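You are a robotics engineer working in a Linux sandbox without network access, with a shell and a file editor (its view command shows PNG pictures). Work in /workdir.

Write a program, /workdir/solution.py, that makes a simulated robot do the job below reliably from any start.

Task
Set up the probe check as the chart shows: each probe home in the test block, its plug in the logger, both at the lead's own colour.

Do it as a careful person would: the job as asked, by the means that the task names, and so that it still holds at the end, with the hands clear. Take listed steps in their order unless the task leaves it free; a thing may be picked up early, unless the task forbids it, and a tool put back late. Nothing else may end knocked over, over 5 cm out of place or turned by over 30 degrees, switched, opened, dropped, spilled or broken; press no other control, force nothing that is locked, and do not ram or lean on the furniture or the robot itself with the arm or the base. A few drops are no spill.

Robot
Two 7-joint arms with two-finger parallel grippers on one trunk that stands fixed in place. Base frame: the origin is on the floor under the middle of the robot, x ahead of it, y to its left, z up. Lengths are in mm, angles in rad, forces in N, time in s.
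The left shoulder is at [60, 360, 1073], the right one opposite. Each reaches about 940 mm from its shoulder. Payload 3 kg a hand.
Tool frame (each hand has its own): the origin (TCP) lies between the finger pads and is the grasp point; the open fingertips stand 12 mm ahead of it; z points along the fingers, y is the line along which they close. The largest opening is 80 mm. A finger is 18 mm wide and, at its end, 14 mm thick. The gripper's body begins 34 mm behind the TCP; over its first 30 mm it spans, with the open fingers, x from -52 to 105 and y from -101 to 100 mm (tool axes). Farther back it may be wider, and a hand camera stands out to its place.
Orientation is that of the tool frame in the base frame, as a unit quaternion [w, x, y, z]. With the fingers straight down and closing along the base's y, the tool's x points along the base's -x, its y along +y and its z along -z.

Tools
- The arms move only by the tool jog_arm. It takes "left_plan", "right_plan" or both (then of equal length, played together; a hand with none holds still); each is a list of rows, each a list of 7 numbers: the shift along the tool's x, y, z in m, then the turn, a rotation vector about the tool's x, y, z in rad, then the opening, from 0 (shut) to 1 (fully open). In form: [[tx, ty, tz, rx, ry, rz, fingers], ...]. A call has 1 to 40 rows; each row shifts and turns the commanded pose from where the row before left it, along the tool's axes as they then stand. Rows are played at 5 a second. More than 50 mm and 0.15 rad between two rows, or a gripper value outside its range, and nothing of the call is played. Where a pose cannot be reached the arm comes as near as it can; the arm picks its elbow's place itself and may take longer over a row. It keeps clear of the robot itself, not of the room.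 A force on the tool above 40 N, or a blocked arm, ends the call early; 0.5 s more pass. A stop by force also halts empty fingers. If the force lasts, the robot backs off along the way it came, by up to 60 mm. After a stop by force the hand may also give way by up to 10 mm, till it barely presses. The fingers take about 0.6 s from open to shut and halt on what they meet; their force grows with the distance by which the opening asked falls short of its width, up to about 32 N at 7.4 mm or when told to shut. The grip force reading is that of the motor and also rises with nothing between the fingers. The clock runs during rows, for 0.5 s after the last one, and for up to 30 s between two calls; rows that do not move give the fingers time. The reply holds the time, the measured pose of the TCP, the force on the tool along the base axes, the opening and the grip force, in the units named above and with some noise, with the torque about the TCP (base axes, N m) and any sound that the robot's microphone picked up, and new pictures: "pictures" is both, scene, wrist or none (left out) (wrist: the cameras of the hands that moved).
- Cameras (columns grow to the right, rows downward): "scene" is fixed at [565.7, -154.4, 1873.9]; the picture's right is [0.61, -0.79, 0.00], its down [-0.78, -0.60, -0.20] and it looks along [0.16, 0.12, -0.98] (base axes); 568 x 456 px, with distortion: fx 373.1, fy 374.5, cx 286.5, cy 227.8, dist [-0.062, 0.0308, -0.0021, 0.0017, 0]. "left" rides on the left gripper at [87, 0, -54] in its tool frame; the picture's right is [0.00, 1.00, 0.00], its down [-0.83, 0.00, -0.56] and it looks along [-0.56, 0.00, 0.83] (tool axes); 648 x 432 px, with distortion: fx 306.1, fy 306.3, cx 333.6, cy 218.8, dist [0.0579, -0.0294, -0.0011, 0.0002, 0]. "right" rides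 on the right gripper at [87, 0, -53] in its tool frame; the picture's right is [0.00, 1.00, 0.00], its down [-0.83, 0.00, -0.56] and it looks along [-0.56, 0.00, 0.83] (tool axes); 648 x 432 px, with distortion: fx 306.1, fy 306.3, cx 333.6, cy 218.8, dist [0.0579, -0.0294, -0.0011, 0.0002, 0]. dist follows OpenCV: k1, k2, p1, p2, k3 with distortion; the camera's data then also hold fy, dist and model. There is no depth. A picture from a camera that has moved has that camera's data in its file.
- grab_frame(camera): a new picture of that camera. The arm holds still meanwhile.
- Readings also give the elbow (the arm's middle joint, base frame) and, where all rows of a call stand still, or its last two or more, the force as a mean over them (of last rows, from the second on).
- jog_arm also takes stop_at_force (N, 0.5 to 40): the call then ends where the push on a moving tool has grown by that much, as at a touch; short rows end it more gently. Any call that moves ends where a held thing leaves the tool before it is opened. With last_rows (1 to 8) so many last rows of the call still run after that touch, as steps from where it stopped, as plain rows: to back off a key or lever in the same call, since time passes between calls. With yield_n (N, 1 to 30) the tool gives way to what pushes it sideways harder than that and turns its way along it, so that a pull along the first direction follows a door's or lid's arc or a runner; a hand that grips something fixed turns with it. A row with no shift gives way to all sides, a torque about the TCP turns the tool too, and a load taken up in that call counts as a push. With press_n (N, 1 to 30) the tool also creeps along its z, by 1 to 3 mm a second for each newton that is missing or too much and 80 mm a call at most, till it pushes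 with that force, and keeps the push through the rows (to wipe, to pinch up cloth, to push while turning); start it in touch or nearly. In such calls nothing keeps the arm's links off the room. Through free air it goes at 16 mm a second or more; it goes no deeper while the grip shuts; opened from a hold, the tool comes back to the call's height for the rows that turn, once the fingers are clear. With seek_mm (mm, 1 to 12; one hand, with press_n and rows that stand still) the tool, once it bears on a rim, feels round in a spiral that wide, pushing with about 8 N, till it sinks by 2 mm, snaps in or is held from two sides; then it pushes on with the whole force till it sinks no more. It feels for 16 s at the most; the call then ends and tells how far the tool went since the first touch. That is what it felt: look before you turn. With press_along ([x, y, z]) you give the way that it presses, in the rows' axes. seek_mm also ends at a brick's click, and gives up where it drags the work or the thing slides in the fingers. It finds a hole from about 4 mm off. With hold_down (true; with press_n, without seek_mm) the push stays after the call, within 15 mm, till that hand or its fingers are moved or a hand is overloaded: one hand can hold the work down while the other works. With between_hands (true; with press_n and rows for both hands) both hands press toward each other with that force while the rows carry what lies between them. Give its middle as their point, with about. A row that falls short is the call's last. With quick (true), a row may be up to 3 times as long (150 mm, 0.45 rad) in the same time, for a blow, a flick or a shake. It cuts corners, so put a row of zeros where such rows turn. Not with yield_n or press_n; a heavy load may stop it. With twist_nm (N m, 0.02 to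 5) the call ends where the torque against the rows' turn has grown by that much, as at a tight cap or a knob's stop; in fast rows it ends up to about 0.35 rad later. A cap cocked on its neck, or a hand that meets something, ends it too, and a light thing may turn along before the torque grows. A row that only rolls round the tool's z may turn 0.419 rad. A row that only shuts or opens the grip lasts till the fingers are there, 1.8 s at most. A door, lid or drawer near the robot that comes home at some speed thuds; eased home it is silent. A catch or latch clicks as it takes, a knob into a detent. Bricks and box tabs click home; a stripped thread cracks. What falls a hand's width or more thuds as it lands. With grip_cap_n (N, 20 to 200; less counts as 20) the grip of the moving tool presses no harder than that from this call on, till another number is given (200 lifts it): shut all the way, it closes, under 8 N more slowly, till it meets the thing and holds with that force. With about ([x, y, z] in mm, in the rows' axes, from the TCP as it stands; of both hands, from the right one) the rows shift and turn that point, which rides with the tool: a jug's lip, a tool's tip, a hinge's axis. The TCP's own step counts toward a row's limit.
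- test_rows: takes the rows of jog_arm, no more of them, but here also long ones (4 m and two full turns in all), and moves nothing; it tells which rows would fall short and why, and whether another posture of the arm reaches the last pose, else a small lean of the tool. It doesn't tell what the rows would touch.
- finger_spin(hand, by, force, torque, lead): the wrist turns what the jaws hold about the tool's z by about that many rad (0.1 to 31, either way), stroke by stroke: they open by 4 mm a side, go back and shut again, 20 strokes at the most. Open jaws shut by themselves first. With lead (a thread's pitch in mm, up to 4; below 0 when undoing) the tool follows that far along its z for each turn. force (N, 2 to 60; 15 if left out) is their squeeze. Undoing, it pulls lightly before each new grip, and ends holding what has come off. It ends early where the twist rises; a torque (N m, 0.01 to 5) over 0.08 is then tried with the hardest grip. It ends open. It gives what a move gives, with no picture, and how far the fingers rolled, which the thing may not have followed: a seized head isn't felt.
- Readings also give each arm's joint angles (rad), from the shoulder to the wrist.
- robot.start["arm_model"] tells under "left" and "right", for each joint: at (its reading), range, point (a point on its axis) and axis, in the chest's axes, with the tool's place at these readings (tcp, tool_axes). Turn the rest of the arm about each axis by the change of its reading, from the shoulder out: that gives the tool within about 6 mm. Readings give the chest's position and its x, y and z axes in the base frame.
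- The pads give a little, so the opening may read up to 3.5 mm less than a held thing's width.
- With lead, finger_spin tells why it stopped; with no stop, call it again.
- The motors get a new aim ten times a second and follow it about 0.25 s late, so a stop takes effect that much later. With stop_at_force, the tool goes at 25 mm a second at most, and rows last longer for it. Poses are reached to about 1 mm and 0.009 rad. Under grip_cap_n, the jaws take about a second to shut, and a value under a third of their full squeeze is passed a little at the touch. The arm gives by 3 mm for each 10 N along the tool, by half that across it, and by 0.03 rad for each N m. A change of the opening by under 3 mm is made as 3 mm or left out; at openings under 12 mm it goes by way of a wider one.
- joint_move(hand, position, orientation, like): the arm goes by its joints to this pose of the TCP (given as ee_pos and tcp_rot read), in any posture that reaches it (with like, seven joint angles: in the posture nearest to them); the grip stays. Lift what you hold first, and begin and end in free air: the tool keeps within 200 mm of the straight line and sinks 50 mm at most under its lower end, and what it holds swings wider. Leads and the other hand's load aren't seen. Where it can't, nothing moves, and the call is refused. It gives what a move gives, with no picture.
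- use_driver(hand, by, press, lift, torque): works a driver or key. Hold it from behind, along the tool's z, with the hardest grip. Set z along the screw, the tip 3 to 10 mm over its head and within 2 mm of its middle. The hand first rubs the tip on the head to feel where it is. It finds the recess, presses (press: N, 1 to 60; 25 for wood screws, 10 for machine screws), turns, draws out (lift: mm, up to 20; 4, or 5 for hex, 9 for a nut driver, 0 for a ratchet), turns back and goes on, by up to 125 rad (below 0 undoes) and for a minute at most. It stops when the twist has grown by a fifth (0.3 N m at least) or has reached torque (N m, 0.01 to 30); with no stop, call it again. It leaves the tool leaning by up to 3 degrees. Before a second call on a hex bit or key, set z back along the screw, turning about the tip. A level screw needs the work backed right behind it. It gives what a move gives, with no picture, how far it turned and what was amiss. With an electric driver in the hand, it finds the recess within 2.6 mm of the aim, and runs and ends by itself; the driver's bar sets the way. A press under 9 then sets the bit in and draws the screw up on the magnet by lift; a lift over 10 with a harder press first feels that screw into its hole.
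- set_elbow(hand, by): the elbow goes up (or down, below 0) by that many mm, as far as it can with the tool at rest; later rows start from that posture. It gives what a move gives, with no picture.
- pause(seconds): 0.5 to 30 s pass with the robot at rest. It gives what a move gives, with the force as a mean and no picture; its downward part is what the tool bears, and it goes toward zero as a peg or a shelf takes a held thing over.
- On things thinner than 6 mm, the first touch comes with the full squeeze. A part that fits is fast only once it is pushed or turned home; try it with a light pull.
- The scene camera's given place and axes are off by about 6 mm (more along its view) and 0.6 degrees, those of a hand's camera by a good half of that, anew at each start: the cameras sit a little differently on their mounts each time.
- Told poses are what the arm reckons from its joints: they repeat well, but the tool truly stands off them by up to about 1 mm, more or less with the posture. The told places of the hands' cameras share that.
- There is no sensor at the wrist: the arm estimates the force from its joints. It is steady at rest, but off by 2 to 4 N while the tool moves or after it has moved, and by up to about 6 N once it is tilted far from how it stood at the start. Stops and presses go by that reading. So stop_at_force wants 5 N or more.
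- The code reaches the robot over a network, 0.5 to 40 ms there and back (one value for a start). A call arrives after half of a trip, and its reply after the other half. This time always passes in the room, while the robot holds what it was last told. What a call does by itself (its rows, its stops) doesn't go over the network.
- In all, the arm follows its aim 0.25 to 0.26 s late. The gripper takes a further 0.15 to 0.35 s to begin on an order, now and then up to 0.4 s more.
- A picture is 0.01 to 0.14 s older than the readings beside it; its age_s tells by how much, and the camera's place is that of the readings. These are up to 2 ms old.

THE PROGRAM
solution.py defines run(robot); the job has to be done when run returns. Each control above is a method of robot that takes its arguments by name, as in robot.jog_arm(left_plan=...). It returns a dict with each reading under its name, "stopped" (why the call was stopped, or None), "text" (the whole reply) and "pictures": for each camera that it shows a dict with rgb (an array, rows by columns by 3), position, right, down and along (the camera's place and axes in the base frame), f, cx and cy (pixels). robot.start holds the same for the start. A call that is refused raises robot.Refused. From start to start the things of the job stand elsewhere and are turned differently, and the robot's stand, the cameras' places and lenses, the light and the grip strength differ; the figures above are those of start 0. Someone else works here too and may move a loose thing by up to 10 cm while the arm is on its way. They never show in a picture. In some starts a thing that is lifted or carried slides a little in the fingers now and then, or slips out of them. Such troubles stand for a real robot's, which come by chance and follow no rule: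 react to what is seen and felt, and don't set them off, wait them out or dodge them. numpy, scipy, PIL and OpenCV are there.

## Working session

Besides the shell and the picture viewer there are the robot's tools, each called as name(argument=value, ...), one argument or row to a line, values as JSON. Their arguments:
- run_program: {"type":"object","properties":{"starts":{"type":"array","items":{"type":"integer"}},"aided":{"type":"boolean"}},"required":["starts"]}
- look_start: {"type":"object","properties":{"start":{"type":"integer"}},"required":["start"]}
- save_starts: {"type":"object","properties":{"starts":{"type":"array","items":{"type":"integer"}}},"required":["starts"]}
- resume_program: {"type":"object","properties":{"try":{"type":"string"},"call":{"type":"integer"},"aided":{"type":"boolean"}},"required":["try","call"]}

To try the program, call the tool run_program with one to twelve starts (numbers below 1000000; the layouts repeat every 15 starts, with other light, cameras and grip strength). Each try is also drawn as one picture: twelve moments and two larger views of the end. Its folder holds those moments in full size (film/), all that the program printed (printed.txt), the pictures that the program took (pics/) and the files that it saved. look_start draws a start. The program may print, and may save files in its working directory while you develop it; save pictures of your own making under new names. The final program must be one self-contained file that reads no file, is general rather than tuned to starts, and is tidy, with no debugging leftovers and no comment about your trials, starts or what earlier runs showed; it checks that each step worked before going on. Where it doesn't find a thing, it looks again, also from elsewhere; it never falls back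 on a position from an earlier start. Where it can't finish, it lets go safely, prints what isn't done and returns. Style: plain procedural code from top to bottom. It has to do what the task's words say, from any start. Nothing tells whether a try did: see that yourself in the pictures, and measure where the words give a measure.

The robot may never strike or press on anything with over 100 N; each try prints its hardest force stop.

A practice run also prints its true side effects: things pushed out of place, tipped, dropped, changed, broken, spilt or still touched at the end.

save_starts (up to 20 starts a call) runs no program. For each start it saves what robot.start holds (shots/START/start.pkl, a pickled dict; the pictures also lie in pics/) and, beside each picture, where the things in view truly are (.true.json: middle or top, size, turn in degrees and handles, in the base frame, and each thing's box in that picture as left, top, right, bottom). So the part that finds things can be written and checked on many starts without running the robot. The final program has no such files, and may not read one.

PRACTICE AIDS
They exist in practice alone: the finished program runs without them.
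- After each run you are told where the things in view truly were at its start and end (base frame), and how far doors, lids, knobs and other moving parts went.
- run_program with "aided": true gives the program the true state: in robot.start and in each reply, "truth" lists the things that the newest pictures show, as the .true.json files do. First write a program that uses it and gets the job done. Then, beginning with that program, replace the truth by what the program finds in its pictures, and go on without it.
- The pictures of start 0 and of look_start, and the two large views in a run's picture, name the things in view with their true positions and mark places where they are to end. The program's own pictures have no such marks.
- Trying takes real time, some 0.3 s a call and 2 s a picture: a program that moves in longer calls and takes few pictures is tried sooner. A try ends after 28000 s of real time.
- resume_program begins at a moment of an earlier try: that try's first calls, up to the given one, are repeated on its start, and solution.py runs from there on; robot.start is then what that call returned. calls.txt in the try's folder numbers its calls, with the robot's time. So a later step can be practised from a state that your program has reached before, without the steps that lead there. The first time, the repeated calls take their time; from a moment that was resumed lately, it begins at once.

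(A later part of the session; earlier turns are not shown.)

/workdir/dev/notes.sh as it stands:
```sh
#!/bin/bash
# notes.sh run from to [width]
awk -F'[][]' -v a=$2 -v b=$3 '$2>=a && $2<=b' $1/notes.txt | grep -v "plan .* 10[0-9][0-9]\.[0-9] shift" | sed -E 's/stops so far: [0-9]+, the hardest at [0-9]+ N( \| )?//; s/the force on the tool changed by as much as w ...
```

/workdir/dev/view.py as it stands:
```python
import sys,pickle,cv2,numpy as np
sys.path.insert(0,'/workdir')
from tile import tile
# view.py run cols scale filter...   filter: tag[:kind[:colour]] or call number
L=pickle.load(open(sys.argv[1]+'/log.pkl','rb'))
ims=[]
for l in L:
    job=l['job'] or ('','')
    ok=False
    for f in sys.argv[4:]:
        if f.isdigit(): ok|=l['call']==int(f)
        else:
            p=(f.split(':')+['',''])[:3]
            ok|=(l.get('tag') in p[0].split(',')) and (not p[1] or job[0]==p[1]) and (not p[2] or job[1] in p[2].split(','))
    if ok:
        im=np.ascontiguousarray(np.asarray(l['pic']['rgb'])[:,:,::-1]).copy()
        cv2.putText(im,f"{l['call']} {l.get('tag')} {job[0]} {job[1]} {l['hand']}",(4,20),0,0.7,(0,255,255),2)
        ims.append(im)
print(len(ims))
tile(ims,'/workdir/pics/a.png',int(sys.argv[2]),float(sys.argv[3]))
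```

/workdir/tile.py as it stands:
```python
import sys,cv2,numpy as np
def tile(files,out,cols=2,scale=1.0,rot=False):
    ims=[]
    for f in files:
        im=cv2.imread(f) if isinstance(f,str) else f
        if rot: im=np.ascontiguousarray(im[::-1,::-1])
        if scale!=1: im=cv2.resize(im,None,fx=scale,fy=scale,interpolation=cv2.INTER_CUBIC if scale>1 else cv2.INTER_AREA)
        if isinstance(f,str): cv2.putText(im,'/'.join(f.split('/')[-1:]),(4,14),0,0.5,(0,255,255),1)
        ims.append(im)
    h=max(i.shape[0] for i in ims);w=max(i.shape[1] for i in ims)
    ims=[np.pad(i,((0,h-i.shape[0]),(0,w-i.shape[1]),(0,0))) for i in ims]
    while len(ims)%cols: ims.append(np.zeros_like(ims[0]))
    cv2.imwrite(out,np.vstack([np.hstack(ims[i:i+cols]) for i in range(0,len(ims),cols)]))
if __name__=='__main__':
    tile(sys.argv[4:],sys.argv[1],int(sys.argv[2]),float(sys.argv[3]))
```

```bash
cd /workdir && dev/notes.sh runs/024_start62 157 182 200 | grep -v "plan " | grep -v "\] row"; echo; dev/notes.sh runs/024_start68 67 97 200 | grep -v "plan " | grep -v "\] row"; python dev/view.py runs/024_start62 4 0.62 entered,socket,retaken:probe:purple; cp pics/a.png pics/b.png; python dev/view.py runs/024_start68 4 0.62 entered,socket,retaken:probe:yellow; python tile.py pics/c.png 1 1 pics/b.png pics/a.png
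```

```text
[157] l 382.7 [570.2 -272.4 1069.4] [-50.5 48. -0.] err [0.1 0.3 -0.6] F [0.7, 1.7, -0.2] o 12.4 
[158] l 385.9 [568.4 -86.8 890.9] [-0.3 12. 0.4] err [0.1 0.7 0.9] F [0.2, 0.2, -3.2] o 12.4 
[159] l 387.8 [581.5 -89.5 834.1] [1.8 11.5 -0.3] err [1. -0.6 -0.1] F [0.0, 0.4, -0.9] o 12.4 
[159] hold [2.17 0.76 7.28] yaw -0.49 pitch 10.99 share 0.91
[160] l 391.8 [594.7 -87.5 770.] [1.9 10.8 -0.2] err [-0.5 0.1 0.2] F [0.4, 0.1, -1.8] o 12.4 
[160] hold [2.36 1.31 7.28] yaw -0.53 pitch 10.79 share 0.83
[160] offset [-15.8 0.43 0.16] [0.21 -0.]
[161] l 394.7 [602.7 -87.8 769.9] [1.9 10.8 -0.2] err [0.2 -0. 0.1] F [-0.1, 0.1, -1.9] o 12.4 
[161] hold [2.09 0.79 7.48] yaw -0.46 pitch 10.76 share 0.78
[161] offset [-7.69 -0.34 -0.05]
[162] l 396.9 [604.9 -87.2 769.8] [1.9 10.8 -0.2] err [-0.5 0.2 -0.2] F [-0.7, -0.1, -1.2] o 12.4 
[162] offset [-5.48 0.22 -0.15]
[163] l 397.8 [608.4 -87.8 770.] [1.9 10.8 -0.2] err [0. -0.4 0.] F [-0.4, 1.1, -1.6] o 12.4 
[163] offset [-1.99 -0.44 0.05]
[164] l 399.6 [616.8 -87.1 770.] [1.4 10.9 0.3] err [0.4 0.3 0.] F [0.8, 1.6, -2.1] o 12.4 
[164] hold [2.54 0.9 7.26] yaw 0.02 pitch 11.06 share 0.8
[164] entered [5.9 0.13 -0.01]
[165] l 402.0 [624.6 -87.4 769.6] [1.5 10.8 0.2] err [0.2 -0.4 -0.4] F [1.1, 1.1, -1.2] o 12.4 
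[165] ! left 14.0
[166] l 403.3 [624.6 -87.3 769.6] [1.5 10.8 0.2] err F [0.2, 2.2, -0.3] o 22.4 
[167] l 404.6 [615.1 -87.6 818.6] [1.5 10.8 0.2] err [-0.1 0.1 -0.1] F [0.2, 0.5, -1.5] o 22.4 
[168] l 408.8 [388.9 450.5 1029.4] [-0.2 0.3 -0.5] err [-1.1 0.5 -0.6] F [0.2, 1.0, -1.8] o 22.4 
[169] l 410.2 [389. 450.2 1029.3] [-0.3 0.6 -0.3] err F [1.0, -1.1, -1.0] o 22.4 
[169] ! posture -0.654 -0.19
[170] r 414.2 [633. -86. 824.7] [1.1 11.9 0.1] err [0.7 -0.3 0.1] F [-0.4, -1.4, 1.7] o 49.6 
[170] in socket purple probe 24.0 [-2.85 1.99] [624.42 -86.64 759.69] 0.62
[171] r 416.1 [610.8 -86.2 788.] [-1.8 13.9 -0.1] err [0. 0.1 -0.1] F [-0.1, -1.3, 0.0] o 21.6 
[172] r 417.9 [616.5 -86.5 766.3] [-1.1 13.8 -0.1] err [0.4 -0.1 -0.4] F [0.5, -0.6, 0.8] o 21.6 
[173] r 419.6 [616.3 -84. 766.8] [-0.8 13.9 -0.] err F [2.8, 5.1, 1.5] o 12.8 
[174] r 420.7 [616.3 -83.9 766.9] [-0.8 13.9 -0.] err F [2.7, 5.0, 1.4] o 12.8 
[174] hold [-5.9 -0.63 3.15] yaw 2.16 pitch 10.13 share 0.65
[174] steady [694.77 49.2 803.34] 142 0 28 133.3150850995221
[175] l 426.1 [694.7 55.5 813.] [1.4 -0.2 -32.5] err [0.1 0.3 -0.3] F [-0.1, 2.9, -1.1] o 0.0 
[176] l 428.0 [694.6 49.2 803.7] [1.5 -0.2 -32.5] err [-0.2 0. 6.4] F [0.2, 2.6, -0.4] o 0.0 stopped in row 6 (left hand): TOUCH
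[177] l 429.9 [694.4 49.2 803.5] [1.5 0.5 -32.5] err F [-0.2, 3.7, 27.0] o 0.0 
[178] r 431.5 [605.4 -81.9 767.5] [-0.5 14.2 0.3] err [20.2 2.3 0.] F [-5.9, 0.8, 3.8] o 12.4 stopped in row 6 (left hand): the force on the tool passed its limit at 40 N (the readings are from after 
[179] l 433.4 [692.3 49.9 803.4] [1.5 0.5 -32.5] err F [-2.7, 3.4, 27.2] o 0.0 
[180] r 434.9 [597.1 -79.7 768.1] [-1.2 14.4 0.6] err [12. 2.6 0.6] F [-6.5, 1.0, 0.4] o 12.6 stopped in row 5 (left hand): the force on the tool passed its limit at 44 N (the readings are from after 
[181] r 436.4 [594.6 -84.9 768.] [-0.2 11.2 0.1] err [6.3 4.2 4.] F [9.8, 10.3, 3.3] o 12.4 
[181] hold [-8.25 -0.6 3.6] yaw 0.14 pitch 8.4 share 0.72
[181] offset [-6.23 2.6 7.14] [-1.43 2.85]
[182] r 441.0 [591.3 -89.2 766.7] [1. 8.7 0.3] err [2.4 0.2 2.4] F [13.7, 13.4, 5.7] o 12.6 
[182] hold [-8.81 -0.67 2.93] yaw -0.04 pitch 4.92 share 0.55
[182] offset [-9.61 -0.07 2.79] [-0.16 0.32]

[67] r 176.3 [550.2 241.1 1069.1] [50.7 43.2 0.2] err [0.1 0.4 -0.9] F [-0.4, 1.2, 0.1] o 12.5 
[68] r 180.0 [578.7 -4.5 891.3] [0.2 12.1 -0.1] err [-0.6 -0.8 1.3] F [-0.8, 1.6, -1.4] o 12.5 
[69] r 181.9 [588.7 -4.2 836.2] [0.8 11. -0.3] err [-0.8 0.5 -0.3] F [-0.3, 0.8, 0.2] o 12.5 
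[69] hold [0.38 -0.47 7.72] yaw 0.28 pitch 10.21 share 0.91
[70] r 185.6 [605.1 -3.4 770.3] [0.7 10.3 0.2] err [0.7 0.3 -0.1] F [-1.5, 0.6, -1.1] o 12.5 
[70] hold [1.07 -0.59 7.35] yaw 0.28 pitch 10.43 share 1.0
[70] offset [-15.19 0.34 0.18] [-0.02 -0.1]
[71] r 187.8 [611.5 -4. 770.2] [0.7 10.3 0.2] err [-0.8 -0.4 0.1] F [-1.9, 1.5, -0.6] o 12.5 
[71] hold [0.56 -0.63 7.33] yaw 0.27 pitch 10.33 share 0.91
[71] offset [-8.47 -0.22 0.29]
[72] r 192.1 [615.6 -3.2 769.9] [0.7 10.4 0.2] err [0.6 0.5 -0.] F [-0.6, 0.3, -1.2] o 12.5 
[72] offset [-4.34 0.51 0.11]
[73] r 193.0 [618. -3.7 769.9] [0.7 10.3 0.2] err [0.1 -0. 0.1] F [-1.1, 0.4, -0.4] o 12.5 
[73] offset [-1.96 -0.04 -0.01]
[74] r 194.7 [625.9 -3.3 770.4] [0.7 10.4 0.2] err [-0.1 0.2 0.5] F [-1.8, 0.5, -2.2] o 12.5 
[74] hold [0.95 -0.71 7.79] yaw 0.27 pitch 10.47 share 0.85
[74] entered [5.63 -0.02 0.]
[75] r 196.7 [633.8 -3.5 770.2] [0.7 10.4 0.2] err [0. -0.3 -0.2] F [-1.3, 0.9, -0.6] o 12.5 
[75] ! left 14.0
[76] r 198.2 [633.8 -3.9 770.1] [0.7 10.4 0.2] err F [-1.5, -0.7, -0.4] o 22.4 
[77] r 199.5 [624.4 -4.3 819.5] [0.7 10.4 0.2] err [-0.3 -0.1 0.2] F [-1.2, 1.1, -2.4] o 22.6 
[78] r 204.2 [392.1 -449.9 1029.6] [0.1 -0. -0.1] err [2.1 0.1 -0.4] F [-0.8, 1.1, -1.0] o 22.6 
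[79] l 208.5 [645.6 -2.2 824.7] [1.1 12.4 0.1] err [2.3 1.5 -0.2] F [0.0, -0.7, 0.0] o 49.4 
[79] in socket yellow probe 27.5 [0. 2.59] [632.17 -4.22 760.43] 1.17
[80] l 210.3 [618.4 -4.5 789.4] [1.3 14.2 -0.] err [0.2 -0. 0.7] F [-0.3, 0.0, 0.1] o 20.5 
[81] l 212.0 [624.1 -4.2 767.] [0.9 14.6 -0.1] err [0.3 0.2 -0.4] F [-0.6, 0.2, -0.6] o 20.5 
[82] l 213.7 [624.1 -3.7 766.6] [1. 14.6 -0.] err F [-1.2, 2.2, -0.8] o 12.3 
[83] l 214.8 [624.1 -3.7 766.6] [1. 14.6 -0.] err F [-1.3, 2.6, -0.7] o 12.3 
[83] hold [-6.92 -1.19 11.82] yaw 0.47 pitch 13.62 share 0.77
[83] steady [711.1 -142.74 805.7] 142 0 28 136.95483957712167
[84] r 220.7 [710.7 -149.5 815.8] [1.1 -0.3 43.1] err [-0.5 -0.8 0.1] F [-1.0, 1.2, -0.9] o 0.0 
[85] r 222.6 [710.8 -142.8 803.9] [1.1 0.1 42.7] err [-0.3 -0.1 4.2] F [-0.8, 0.6, 1.0] o 0.0 stopped in row 6 (right hand): TOUCH
[86] r 224.5 [710.6 -142.8 803.7] [1.1 0.7 42.7] err F [0.7, 0.7, 26.7] o 0.0 
[87] l 226.1 [610.5 -7. 766.6] [3.1 15.2 -0.8] err [18.5 -2.5 -0.2] F [-7.8, 2.2, 2.2] H[-1.8, 3.6, 7.8] o 12.5 stopped in row 6 (right hand): the force on the tool passed its limit at 40 N (the readi
[88] r 228.1 [709.9 -143.8 803.9] [1.4 0.8 43.1] err F [-2.6, 0.8, 27.4] o 0.0 
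[89] l 229.6 [603.2 -9.1 766.7] [4.5 15.8 -1.4] err [11.2 -1.9 0.1] F [-3.7, 2.0, -1.7] o 12.5 stopped in row 4 (right hand): the force on the tool passed its limit at 40 N (the readings are from afte
[90] l 231.1 [600.8 -4.6 772.2] [1. 14.4 -0.2] err [5.6 -0.5 -1.3] F [13.4, -5.7, -9.2] o 12.6 
[90] hold [-7.82 -0.8 12.9] yaw 2.6 pitch 16.29 share 0.75
[90] offset [13.44 -0.35 -6.12] [-2.39 -1.95]
[91] r 235.7 [708.1 -144.8 804.2] [1.7 0.7 43.2] err F [-8.4, 0.7, 29.5] H[11.7, -4.6, -12.5] o 0.0 
[92] l 237.0 [591.8 -7.3 768.8] [1.9 14.4 -0.2] err [23.7 -0.3 -1.6] F [-6.9, 0.5, -4.3] o 12.5 stopped in row 4 (right hand): the force on the tool passed its limit at 40 N (the readings are from aft
[93] r 238.9 [707.7 -145.6 803.8] [1.9 0.8 43.4] err F [-5.9, 0.9, 27.1] H[-5.1, -0.4, -7.1] o 0.0 
[94] l 240.6 [580.6 -12.5 770.1] [2.7 15.4 -0.9] err [10.9 -3.2 2.1] F [-4.2, 1.2, -2.2] o 12.3 stopped in row 5 (right hand): the force on the tool passed its limit at 40 N (the readings are from aft
[95] r 242.5 [709.6 -208.4 889.3] [2.2 0.5 43.3] err [-0.3 -0.4 -0.8] F [-2.8, 1.4, -2.1] o 0.0 
[96] r 245.4 [389.9 -449.5 1029.4] [-0. 0.1 0.1] err [-0.1 0.5 -0.6] F [1.0, 2.0, -0.3] o 0.0 
[97] l 247.1 [574.6 -10.8 870.1] [5.7 12.4 -0.] err [2.4 -0.1 84.6] F [0.3, 0.5, -0.5] o 0.0 stopped in row 7 (left hand): the held thing left the tool; the commanded pose is now the measured one
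4
3
```

View /workdir/pics/c.png

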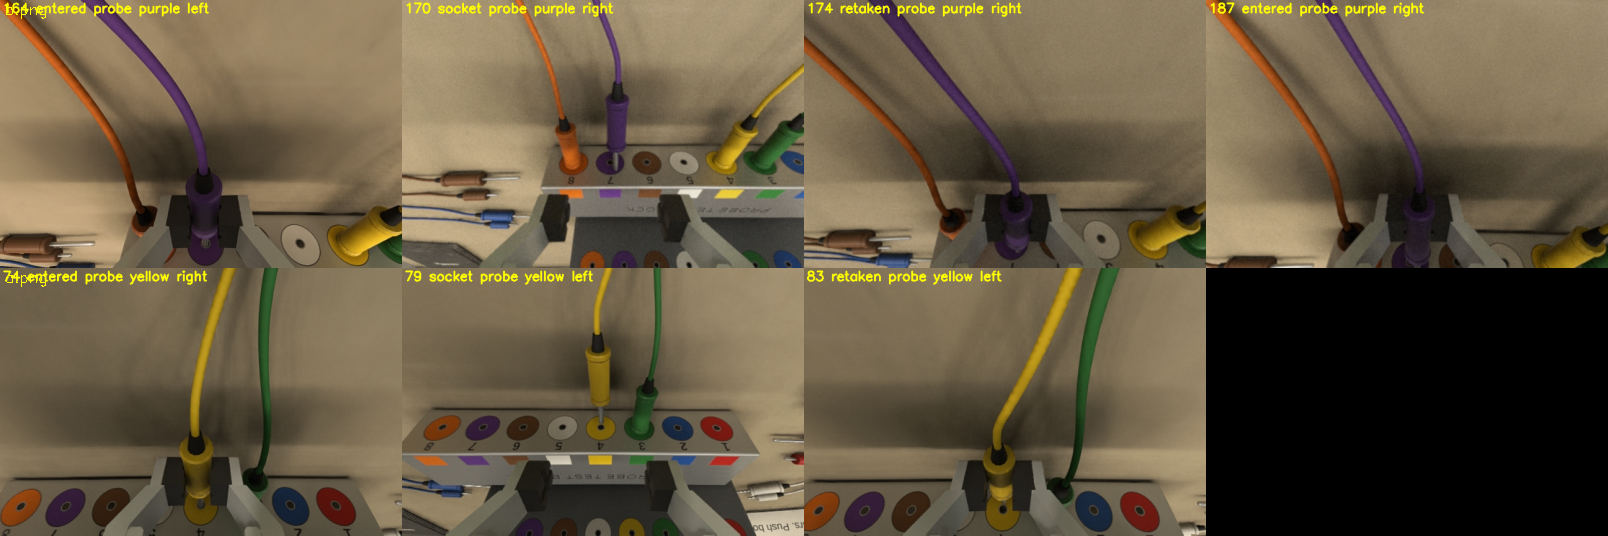

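```bash
cd /workdir && wc -l dev/p*.py dev/debug.py && cat dev/p4_seat.py
```

```text
  459 dev/p1_look.py
  168 dev/p2_move.py
  337 dev/p3_pick.py
  523 dev/p4_seat.py
   18 dev/prof.py
   15 dev/pushes.py
   55 dev/debug.py
 1575 total


# ---------------------------------------------------------------- laying a lead out

LAID = 35 * DEG


def hanging(hand, points, height):
    """The pose of the hand from which a lead hangs down over each point."""
    points = np.asarray(points, float)
    yaw = bearing(hand, points)
    far = ramp(np.hypot(points[..., 0] - 60.0, points[..., 1] - 360.0 * SIDE[hand]), 550, 810)
    positions = points[..., :2] + (58 - 18 * far)[..., None] * direction(yaw)[..., :2]
    return (np.concatenate([positions, np.full_like(yaw, TABLE + height)[..., None]], -1),
            np.stack(np.broadcast_arrays(yaw, (20 + 33 * far) * DEG, 0.0), -1))


def clear_spot(cost):
    """The place on the table where this cost and the clutter are least, well back from the table's edge."""
    taken, ahead = world["clutter"].astype(np.float32), PLAN[..., 0] - world["rows"]["probe"][0]
    thick = cv2.morphologyEx(taken, cv2.MORPH_OPEN, np.ones((4, 4), np.uint8))
    close = cv2.dilate(ramp(cv2.blur(taken, (3, 3)), 0.2, 0.4), cv2.getStructuringElement(cv2.MORPH_ELLIPSE, (15, 15)))
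    cost = cost + 12 * cv2.GaussianBlur(close, (0, 0), 6) + 15 * cv2.GaussianBlur(taken + 3 * thick, (0, 0), 12)
    cost += 2 * ramp(ahead, -70, -120) + 100 * (ahead < -115)
    note("spot", PLAN[np.unravel_index(cost.argmin(), cost.shape)], cost.min().round(1))  #DEBUG
    return PLAN[np.unravel_index(cost.argmin(), cost.shape)]


def waiting_ends(kind, colour):
    """The poses of the other leads' ends of this kind that are not home yet."""
    return [pose for end, pose in world["ends"].items() if end[0] == kind and end[1] != colour and end not in world["home"]]


def plug_spot(colour, spare):
    """A clear place for the plug on its socket's side, well out but within the cord's reach and the hand's spare reach."""
    side, row, seat = SIDE[seating_hand("probe", colour)], world["rows"]["probe"], seated_pose("probe", colour)
    x, out, away = PLAN[..., 0] - row[0], side * (PLAN[..., 1] - row[1]), np.linalg.norm(PLAN - seat[:3] + [30, 0, 0], axis=2)
    cost = 2 * ramp(out, 220, 140) + 2 * ramp(out, 400, 100) + 8 * ramp(away + 0.25 * x, 230, 310) + 2 * ramp(away, 170, 110)
    cost += 4 * ramp(x, 10, 80) * ramp(out, 270, 200) + 100 * ((out < 60) | (away > 300) | (spare < 5))
    for probe in waiting_ends("probe", colour):
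        lead = probe[:3] - np.arange(0, 151, 50)[:, None] * direction(probe[3])
        beyond, aside, _ = np.moveaxis((PLAN - lead[:, None, None]) @ row_axes([0, 0, 0, LAID * side]).T, -1, 0)
        cost += 6 * np.max(ramp(np.abs(aside), 55, 30) * ramp(beyond, -20, 20) * ramp(beyond, 200, 160), 0)
    return np.r_[clear_spot(cost)[:2], TABLE + ENDS["plug"]["radius"], LAID * side, 0.0]


def lay_out(hand, colour):
    """Hoists the lead clear of the others by its probe and lays the plug down on its socket's side."""
    (position, angles), side = tool_pose(hand), SIDE[seating_hand("probe", colour)]
    along, beyond = direction(LAID * side), np.array([9.0, 35.0 * side, 0.0])
    spot = plug_spot(colour, spare_reach(hand, *hanging(hand, PLAN + beyond, 500)))
    plug = world["ends"].get(("plug", colour), position)
    start, landing = np.array([min(plug[0], 790), plug[1]]), spot[:3] + beyond
    over = [hanging(hand, [min(start[0], 660), start[1]], 500)] if hand != seating_hand("probe", colour) else []
    legs = [(22, 0, [([*position[:2], TABLE + 130], angles), ([min(position[0], 760), position[1], TABLE + 220], angles),
                     hanging(hand, start, 400), hanging(hand, start, 500)]),
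            (20, 3, over + [hanging(hand, landing, 500)]),
            (14, 0, [hanging(hand, landing, 410), hanging(hand, landing - 90 * along, 330)]),
            (20, 0, [([*(seated_pose("probe", colour)[:2] - [80, 0]), TABLE + 150], (0, 12 * DEG, 0))])]
    for step, rest, path in legs:
        if move(hand, *path, step=step, rest=rest)["stopped"] or not holds(hand):
            return False
        if FILM: film(hand)  #DEBUG
    world["ends"]["plug", colour] = spot
    return True


def put_down(hand, kind, colour, held):
    """Lays the held end where it can be taken well."""
    pose = seated_pose(kind, colour)
    pose = np.r_[pose[:3] - 55 * direction(pose[3]), pose[3], 0.0]
    if kind == "plug":
        places, angles = PLAN[::5, ::5] + 12 * UP, np.array([[LAID * SIDE[seating_hand(kind, colour)], 12 * DEG, 0.0]])
        room = np.array([clearance(line, angles, [23.0]) for line in places])
        pose = plug_spot(colour, np.minimum(spare_reach(hand, places, angles) - 15, room - 3).repeat(5, 0).repeat(5, 1))
    turned = np.pi * (held[1][0] > 0)
    for turn in np.array([0, 30, -30, 60, -60, 90, -90]) * DEG:
        angles = np.array([wrist_yaw(hand, pose[:3], pose[3] + turn + turned), 12 * DEG, 0.0])
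        position = np.r_[(pose[:3] - orientation(angles) @ held[0])[:2], TABLE + 15.5]
        if spare_reach(hand, position, angles) > 5:
            break
    use(hand)
    move(hand, *route(hand, position + 30 * UP, angles, TABLE + 130), step=20)
    move(hand, (position, angles), step=5, rest=1, stop_at_force=8)
    move(hand, opening=23, rest=3)
    lift_off(hand)
    world["ends"][kind, colour] = np.r_[pose[:2], TABLE + ENDS[kind]["radius"], pose[3] + turn, 0.0]


def slack(view, colour, anchor, pinch):
    """How far from the anchor a pinched piece of cord may be carried: most of the length that is seen between the two."""
    cord = cv2.dilate(sample(view["shades"][colour], project(view, PLAN)), np.ones((5, 5), np.uint8)) > 0.4
    apart = np.linalg.norm(PLAN - pinch, axis=2)
    reached, length = np.linalg.norm((PLAN - anchor)[..., :2], axis=2) < 25, 25.0
    while apart[reached].min() > 5:
        grown = reached | cord & (cv2.dilate(reached.astype(np.uint8), np.ones((3, 3), np.uint8)) > 0)
        if grown.sum() == reached.sum():
            break
        reached, length = grown, length + 2.0
    note("slack", length, apart[reached].min().round(), np.linalg.norm(pinch - anchor).round())  #DEBUG
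    return max(np.linalg.norm(pinch - anchor) + 10, min(0.7 * length * (apart[reached].min() <= 5), 250))


def tug(kind, colour):
    """Pinches the cord near an end that cannot be found or taken, and draws it out into the open."""
    end, row = likely_place(kind, colour), world["rows"]["probe"]
    anchor = next((seated_pose(k, colour)[:3] - 30 * direction(row[3]) for k in ENDS if (k, colour) in world["home"]), None)
    for x, y in (end[:2], (end[0] - 80, end[1]), (680, row[1] + 220), (680, row[1] - 220)):
        view = look_down(x, y, 230)
        pieces = [p for p in cord_pieces(view, colour, end) if anchor is None or np.linalg.norm(p[:3] - anchor) > 70]
        plans = [plan for plan in (plan_grasp("cord", colour, piece, view) for piece in pieces[:16]) if plan]
        if plans:
            break
    else:
        return
    plan = line_up("cord", colour, min(plans, key=lambda plan: plan["cost"] + np.linalg.norm(plan["grip"] - end[:3]) / 20))
    if plan is None:
        return
    hand, pinch, angles = plan["hand"], plan["grip"], plan["angles"]
    out = np.sign(pinch[1] - row[1]) * (PLAN[..., 1] - row[1])
    gain = np.linalg.norm(PLAN - end[:3], axis=2) - np.linalg.norm(pinch - end[:3])
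    cost = 8 * ramp(gain, 150, 0) + np.linalg.norm(PLAN - pinch, axis=2) / 80 + 8 * ramp(out, 240, 140)
    cost += 100 * ((spare_reach(hand, PLAN + 20 * UP, angles) < 20) | (out < 0))
    if anchor is not None:
        cost += 1e3 * (np.linalg.norm(PLAN - anchor, axis=2) > slack(view, colour, anchor, pinch))
    spot, height = clear_spot(cost), max(TABLE + 80, pinch[2] + 40)
    reach_down(hand, plan["position"] - 2 * UP, angles, plan["opening"])
    if 0.8 < move(hand, (tool_pose(hand)[0] + 0.8 * UP, angles), opening=0, rest=4)[hand + "_opening"] < 7:
        start = plan["position"] - 25 * orientation(angles)[:, 2]
        move(hand, (start, angles), ([*start[:2], height], angles), ([*spot[:2], height], angles), (spot + 20 * UP, angles),
             step=5, stop_at_force=7)
        look(hand); tag("tugged")  #DEBUG
        world["ends"][kind, colour] = np.r_[(spot + end[:3]) / 2, 0.0, 0.0]
    move(hand, opening=20, rest=3)
    lift_off(hand)


# ---------------------------------------------------------------- pushing an end home

def bear_down(hand, kind):
    """Presses down with the hand, and a little against the way that the ends are pushed in. Returns whether it bears."""
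    world["holder"] = hand
    way = unit(-UP - 0.25 * row_axes(world["rows"][kind])[0]) @ orientation(tool_pose(hand)[1])
    return move(hand, rest=7, press_n=26, press_along=way.tolist(), hold_down=True)[hand + "_wrist_force"][2] > 15


def keep_down(kind):
    """Lets the steadying hand press again if an overload has made it let up."""
    if world["holder"] and felt(world["holder"], kind)[2] < 15:
        bear_down(world["holder"], kind)


def steady(hand, kind, colour):
    """Presses down on the block or the logger with shut fingers, leaning away from the hand at the socket."""
    side, row = SIDE[hand], world["rows"][kind]
    axes = row_axes(row)
    for apart, pitch, back in ((142, 0, 28), (150, 0, 18), (165, 0, 18), (182, 12, 18), (182, 24, 18)):
        along = min(side * (socket_place(kind, colour) - row[:3]) @ axes[1] + apart, 128)
        angles = np.array([row[3], pitch * DEG, -side * np.interp(along, [-10, 70, 128], [28, 33, 43]) * DEG])
        tips = hand_points([0.0])[0, :8] @ orientation(angles).T
        position = row[:3] + [back, side * along, UNITS[kind]["top"]] @ axes - tips[tips[:, 2] < tips[:, 2].min() + 1].mean(0)
        if clearance((position + 10 * UP)[None], angles[None], [0.0])[0] > 7 and spare_reach(hand, position, angles) > 12:
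            break
    note("steady", position, apart, pitch, back, spare_reach(hand, position, angles))  #DEBUG
    world["parked"][hand], away = False, -orientation(angles)[:, 2]
    move(hand, *route(hand, position + 80 * away, angles), (position + 10 * UP + 6 * side * axes[1], angles), opening=0, rest=1)
    move(hand, (position + 4 * UP, angles), (position - 6 * UP, angles), step=4, stop_at_force=7)
    return bear_down(hand, kind) and abs(tool_pose(hand)[0][2] - position[2]) < 5


def stand_back(hand):
    (position, angles), world["holder"] = tool_pose(hand), None
    move(hand, (position + 20 * UP, angles), (position + 20 * UP - 90 * orientation(angles)[:, 2], angles), step=20)


def before_socket(hand, kind, colour, held, depth, rise=0.0):
    """The hand's pose that puts the tip of the held end this deep into its socket."""
    seat, roll = seated_pose(kind, colour), seating_roll(hand, kind, colour, held) or 0.0
    centre = seat[:3] + (depth - ENDS[kind]["pin"]) * direction(seat[3]) + (ENDS[kind]["aim"] + rise) * UP
    return holding_pose(held, centre, seat[3], roll)


def tip_offset(hand, kind, colour, held):
    """Where the held end's tip is from the mouth of its socket: in, to the left, up."""
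    pose = held_pose(hand, held)
    tip = pose[:3] + (ENDS[kind]["half"] + ENDS[kind]["pin"]) * direction(pose[3], pose[4])
    return row_axes(world["rows"][kind]) @ (tip - socket_place(kind, colour) - ENDS[kind]["aim"] * UP)


def shifted(hand, kind, shift):
    """The hand's present pose, shifted along the axes of the row of sockets."""
    position, angles = tool_pose(hand)
    return position + np.asarray(shift) @ row_axes(world["rows"][kind]), angles


def felt(hand, kind):
    return row_axes(world["rows"][kind]) @ world["reading"][hand + "_wrist_force"]


def see_row(hand, kind, *path, **options):
    """Moves the hand and sees anew where the sockets are. Returns the view."""
    view = look(hand, *path, **options)
    fit = fit_row(view, kind)
    note("row", fit and (fit[0] - world["rows"][kind], len(fit[1][0])))  #DEBUG
    if fit:
        world["rows"][kind] = fit[0]
    return dict(view, row_seen=bool(fit))


def sight(hand, kind, held, *path, **options):
    """Moves the held end and sees anew where the sockets are and how it is held. Returns the hold."""
    return check_hold(hand, kind, held, see_row(hand, kind, *path, **options)) or held


def bring(hand, kind, colour, held):
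    """Carries the held end to a place above and before its socket. Returns the hold.

    A plug whose cord would loop out over waiting plugs is led past its socket, so that the loop falls inwards.
    """
    high, side, socket = before_socket(hand, kind, colour, held, -30, 65), SIDE[hand], socket_place("probe", colour)
    path = route(hand, *high, TABLE + 110)
    if kind == "plug":
        path = route(hand, [socket[0] - 90, socket[1] + 40 * side, high[0][2] + 15], high[1], high[0][2] + 15)
        outer = abs(world["order"]["probe"].index(colour) - 3.5) > 2
        if outer and any(0 < side * (pose[1] - socket[1]) < 200 for pose in waiting_ends(kind, colour)):
            note("! swing")  #DEBUG
            path += [([socket[0] - ahead, socket[1] - inwards * side, high[0][2]], high[1]) for ahead, inwards in ((100, 180), (10, 120))]
    view = see_row(hand, kind, *path, high, step=22)
    tag("high")  #DEBUG
    world["located"] = view["row_seen"] or see_row(hand, kind, shifted(hand, kind, [-10, 0, 50]), step=20)["row_seen"]
    return (check_hold(hand, kind, held, view) if view["row_seen"] else None) or held


def can_seat(hand, kind, colour, held):
    return world["located"] and holds(hand) and seating_roll(hand, kind, colour, held) is not None


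def draw_back(hand, kind, colour, held):
    """Draws the held end out of its socket; lets go of it if it will not come."""
    for tries in range(5):
        depth = tip_offset(hand, kind, colour, held)[0]
        if depth < -15 + 10 * (tries > 0) or not holds(hand):
            return
        keep_down(kind)
        move(hand, shifted(hand, kind, [-18 - depth, 0, 0]), step=5)
    move(hand, opening=18.5, rest=3)


def enter(hand, kind, colour, held):
    """Lines the held end up and puts its tip into the socket. Returns whether it is in, and the hold."""
    for aim in ((0, 0), (0, 0.9), (0, -0.9), (0.9, 0), (-0.9, 0)):
        draw_back(hand, kind, colour, held)
        path = [before_socket(hand, kind, colour, held, -24, rise) for rise in (25, 0)]
        path = path if tip_offset(hand, kind, colour, held)[2] > 25 else []
        for depth in (-15, -12, -12):
            held = sight(hand, kind, held, *path, before_socket(hand, kind, colour, held, depth), step=10)
            tag("near")  #DEBUG
            path, askew = [], held_pose(hand, held)[3:] - [world["rows"][kind][3], 0.0]
            note("offset", tip_offset(hand, kind, colour, held), askew / DEG)  #DEBUG
            if not can_seat(hand, kind, colour, held):
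                return False, held
            if np.abs(askew).max() < 0.9 * DEG:
                break
        held = sight(hand, kind, held, shifted(hand, kind, [-8, *aim] - tip_offset(hand, kind, colour, held)), step=4)
        tag("near")  #DEBUG
        for depth in (-5, -2):
            if not holds(hand):
                return False, held
            note("offset", tip_offset(hand, kind, colour, held))  #DEBUG
            move(hand, shifted(hand, kind, [depth, *aim] - tip_offset(hand, kind, colour, held)), rest=1)
        offset = tip_offset(hand, kind, colour, held)
        note("offset", offset)  #DEBUG
        held = sight(hand, kind, held, shifted(hand, kind, ([6, *aim] - offset) * [1, 0.5, 0.5]), step=3, stop_at_force=18)
        tag("entered")  #DEBUG
        note("entered", tip_offset(hand, kind, colour, held))  #DEBUG
        if not holds(hand) or tip_offset(hand, kind, colour, held)[0] > 2.5:
            return holds(hand), held
    return False, held


def push(hand, kind, colour, held):
    """Pushes the end on, giving way sideways, while the other hand bears down. Returns whether it snapped home."""
    shape, calm = ENDS[kind], felt(hand, kind) * [kind == "probe", 0.5, 0.5]
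    aside = np.array([0.0, np.clip((shape["half"] + shape["pin"]) * held_pose(hand, held)[4], -2.0, 2.0)])
    nudges = [(0.0, -1.2), (0.0, 2.4), (0.9, -1.2), (-1.8, 0.0)]
    move(hand, shifted(hand, kind, [0.0, *aside]))
    for _ in range(36):
        depth, force = tip_offset(hand, kind, colour, held)[0], felt(hand, kind) - calm
        if depth > shape["pin"] + 8 or force[0] < -26 or not holds(hand):
            break
        if depth < shape["free"] - 5.5 and force[0] < -11:
            if not nudges:
                break
            note("! catch", round(depth))  #DEBUG
            move(hand, shifted(hand, kind, [-7, 0, 0]), shifted(hand, kind, [-7, *nudges.pop(0)]), rest=1)
            continue
        keep_down(kind)
        aside = np.clip(0.12 * (force[1:] - np.clip(force[1:], -1.5, 1.5)), -0.7, 0.7)
        step = [4.5 if depth < shape["free"] - 2 else 3.0, *aside]
        if "snap" in move(hand, shifted(hand, kind, step), step=3.2, rest=1)["text"]:
            note("pushed", tip_offset(hand, kind, colour, held))  #DEBUG
            return True
    note("not snapped", tip_offset(hand, kind, colour, held))  #DEBUG
    return False


def seat(hand, kind, colour, held):
    """Pushes the held end home while the other hand steadies the unit. Returns whether it snapped, and the hold."""
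    if not steady(OTHER[hand], kind, colour):
        stand_back(OTHER[hand])
        held = sight(hand, kind, held)
        steady(OTHER[hand], kind, colour)
    snapped = tip_offset(hand, kind, colour, held)[0] > ENDS[kind]["free"] + 4 and push(hand, kind, colour, held)
    for _ in range(3):
        if snapped or not holds(hand):
            break
        entered, held = enter(hand, kind, colour, held)
        if not entered:
            break
        snapped = push(hand, kind, colour, held)
        if not snapped:
            held = sight(hand, kind, held)
            tag("deep"); note("! deep", tip_offset(hand, kind, colour, held)[0].round())  #DEBUG
    if snapped:
        move(hand, opening=18.5, rest=3)
    draw_back(hand, kind, colour, held)
    stand_back(OTHER[hand])
    return snapped, held


def hand_over(hand, kind, colour, held):
    """Leaves the end standing loosely in its socket, for the hand on that side to take. Returns the hold."""
    entered, held = enter(hand, kind, colour, held)
    if entered:
        move(hand, shifted(hand, kind, [13.5 - tip_offset(hand, kind, colour, held)[0], 0, 0]), step=3, stop_at_force=8)
        note("! left", tip_offset(hand, kind, colour, held)[0].round())  #DEBUG
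        move(hand, opening=22, rest=3)
    draw_back(hand, kind, colour, held)
    return held


def view_socket(kind, colour):
    """Looks at the end's socket with the hand on its side. Returns how far the end stands out and its pose, or None."""
    hand = seating_hand(kind, colour)
    for out, rise in ((15, 55), (0, 95), (8, 75)):
        if not locate_units():
            break
        use(hand)
        position, angles = before_socket(hand, kind, colour, planned_hold(0.0, 12 * DEG), ENDS[kind]["pin"] - out, rise)
        way = route(hand, position, angles) if np.linalg.norm(tool_pose(hand)[0] - position) > 50 else [(position, angles)]
        view = see_row(hand, kind, *way, opening=50)
        tag("socket")  #DEBUG
        world["located"] = view["row_seen"]
        seen = view["row_seen"] and in_socket(view, kind, colour)
        if seen:
            return seen
    return None


def retake(kind, colour, out, pose):
    """Takes hold of an end that stands part way in its socket. Returns the hand and the hold, or None."""
    hand, behind = seating_hand(kind, colour), kind == "probe" and out > 20
    held = planned_hold(-6.5 if behind else -2.5, 12 * DEG)
    angles = np.array([pose[3], 12 * DEG + pose[4], seating_roll(hand, kind, colour, held) or 0.0])
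    position, back = pose[:3] - orientation(angles) @ held[0], -orientation(angles)[:, 2]
    move(hand, (position + 40 * back, angles), (position + 22 * back, angles), opening=21 if behind else 18.5, step=20, rest=2)
    move(hand, (position, angles), step=5, rest=1, stop_at_force=9)
    move(hand, opening=0, rest=4)
    world["held"] = held  #DEBUG
    held = check_hold(hand, kind, held, see_row(hand, kind))
    tag("retaken")  #DEBUG
    if held and can_seat(hand, kind, colour, held):
        return hand, held
    move(hand, opening=19, rest=3)
    lift_off(hand)
    return None


# ---------------------------------------------------------------- the job

def deliver(hand, kind, colour, held):
    """Seats the held end or hands it over; puts it down if neither works. Returns whether it snapped home."""
    snapped = False
    if can_seat(hand, kind, colour, held) and hand == seating_hand(kind, colour):
        snapped, held = seat(hand, kind, colour, held)
    elif can_seat(hand, kind, colour, held):
        held = hand_over(hand, kind, colour, held)
    if holds(hand):
        put_down(hand, kind, colour, held)
        return False
    world["ends"][kind, colour] = np.r_[tool_pose(hand)[0], 0.0, 0.0]
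    if world["grip"][hand] == 0:
        note("LOST", kind, colour)  #DEBUG
        move(hand, opening=18.5, rest=3)
    lift_off(hand)
    return snapped


def connect(kind, colour):
    """Finds an end, takes it and seats it, trying again where a step fails. Returns whether it is home."""
    laid = any((other, colour) in world["home"] for other in ENDS)
    pose, snapped, misses = world["ends"].get((kind, colour)), False, 0
    for _ in range(10):
        if not locate_units():
            return False
        at_socket = (kind, colour) in world["ends"] and np.linalg.norm((world["ends"][kind, colour] - seated_pose(kind, colour))[:3]) < 45
        standing = view_socket(kind, colour) if at_socket else None
        if standing[0] < HOME if standing else snapped:
            return True
        if standing:
            taken = retake(kind, colour, *standing)
        else:
            pose = search_end(kind, colour) if pose is None or at_socket else pose
            taken = None if pose is None else take(kind, colour, pose)
            misses = 0 if taken else misses + 1
            if misses and (misses > 1 or pose is None or plan_grasp(kind, colour, world["ends"][kind, colour]) is None):
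                tug(kind, colour)
        pose, snapped = None, False
        if taken:
            hand, held = taken
            if not standing and not laid and held[1][0] < 0:
                laid = lay_out(hand, colour)
            if not standing and can_seat(hand, kind, colour, held):
                held = bring(hand, kind, colour, held)
            snapped = deliver(hand, kind, colour, held)
    return snapped


def inspect():
    """Looks at all sockets once more, and strikes off the ends that are not home after all."""
    for hand in SIDE:
        for kind in UNITS:
            use(hand)
            position = world["rows"][kind][:3] + [-30, 60 * SIDE[hand], 130]
            view = see_row(hand, kind, *route(hand, position, (0, 0, 0)), opening=80)
            tag("after")  #DEBUG
            for colour in world["order"][kind]:
                if (kind, colour) in world["home"] and seating_hand(kind, colour) == hand:
                    standing = view["row_seen"] and in_socket(view, kind, colour)
                    standing = standing if standing and standing[0] < HOME else view_socket(kind, colour)
                    if world["located"] and (not standing or standing[0] >= HOME):
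                        note("! not home", kind, colour)  #DEBUG
                        world["home"].remove((kind, colour))
                        world["ends"][kind, colour] = seated_pose(kind, colour)


def get_ready():
    """Finds the block and the logger, calibrates both hands' cameras and finds the leads. Returns whether that worked."""
    if resumed(): return True  #DEBUG
    if not locate_units():
        return False
    for hand in SIDE:
        if not (calibrate(hand) or calibrate(hand)):
            return False
        survey(hand)
    return True


def next_probe(waiting):
    """The nearest of the waiting probes whose cord will not come to lie on another one."""
    row = world["rows"]["probe"]
    places = {c: row_axes(row) @ (world["ends"].get(("probe", c), np.full(3, 1e4))[:3] - row[:3]) for c in waiting}

    def covers_another(colour):
        socket, side = row_axes(row)[1] @ (socket_place("probe", colour) - row[:3]), SIDE[seating_hand("probe", colour)]
        others = [(place[0], side * (place[1] - socket)) for other, place in places.items() if other != colour]
        return any(out > -50 and back < -15 - 0.2 * out for back, out in others)

    return min(waiting, key=lambda colour: (covers_another(colour), places[colour][0]))


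def set_up():
    """All probes first; then the plugs the other way round, so that each cord comes off the top."""
    if not get_ready():
        return
    for _ in range(2):
        waiting = [colour for colour in COLOURS if ("probe", colour) not in world["home"]]
        while waiting and world["located"]:
            colour = next_probe(waiting)
            waiting.remove(colour)
            begin("probe", colour)  #DEBUG
            survey(seating_hand("probe", colour), colour)
            if connect("probe", colour):
                world["home"].append(("probe", colour))
        begin("survey", "")  #DEBUG
        if PROBES_ONLY: return  #DEBUG
        for hand in SIDE:
            survey(hand)
        for colour in [colour for kind, colour in reversed(world["home"]) if kind == "probe"]:
            if world["located"] and ("plug", colour) not in world["home"]:
                begin("plug", colour)  #DEBUG
                if connect("plug", colour):
                    world["home"].append(("plug", colour))
        begin("check", "")  #DEBUG
        inspect()
        if len(world["home"]) == 2 * len(COLOURS) or not world["located"]:
            return


def let_go(hand):
    """Lowers whatever the hand still holds onto the table, opens the hand and takes it aside."""
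    if holds(hand):
        use(hand)
        above = world["rows"]["probe"][:3] + [-70, 230 * SIDE[hand], 0]
        move(hand, shifted(hand, "probe", [-45, 0, 0]), *route(hand, above, (0, 12 * DEG, 0)), step=15)
        move(hand, opening=30, rest=3)
    park(hand)


def run(robot):
    world.update(robot=robot, reading=robot.start, grip={hand: 1.0 for hand in SIDE}, parked={hand: False for hand in SIDE},
                 fix={hand: np.zeros(6) for hand in SIDE}, table={}, located=False, holder=None, home=[], ends={},
                 wall=np.full(750, 1100.0), clutter=np.ones(PLAN.shape[:2]))
    try:
        set_up()
    except robot.Refused as refusal:
        print("Stopped, as a move was refused:", refusal)
    for hand in sorted(SIDE, key=holds):
        let_go(hand)
    if not world["located"]:
        print("The sockets of the test block and the logger could not be found.")
    undone = [f"{colour} {kind}" for colour in COLOURS for kind in ENDS if (kind, colour) not in world["home"]]
    print("Not home: " + ", ".join(undone) if undone else "All probes and plugs are home.")
```

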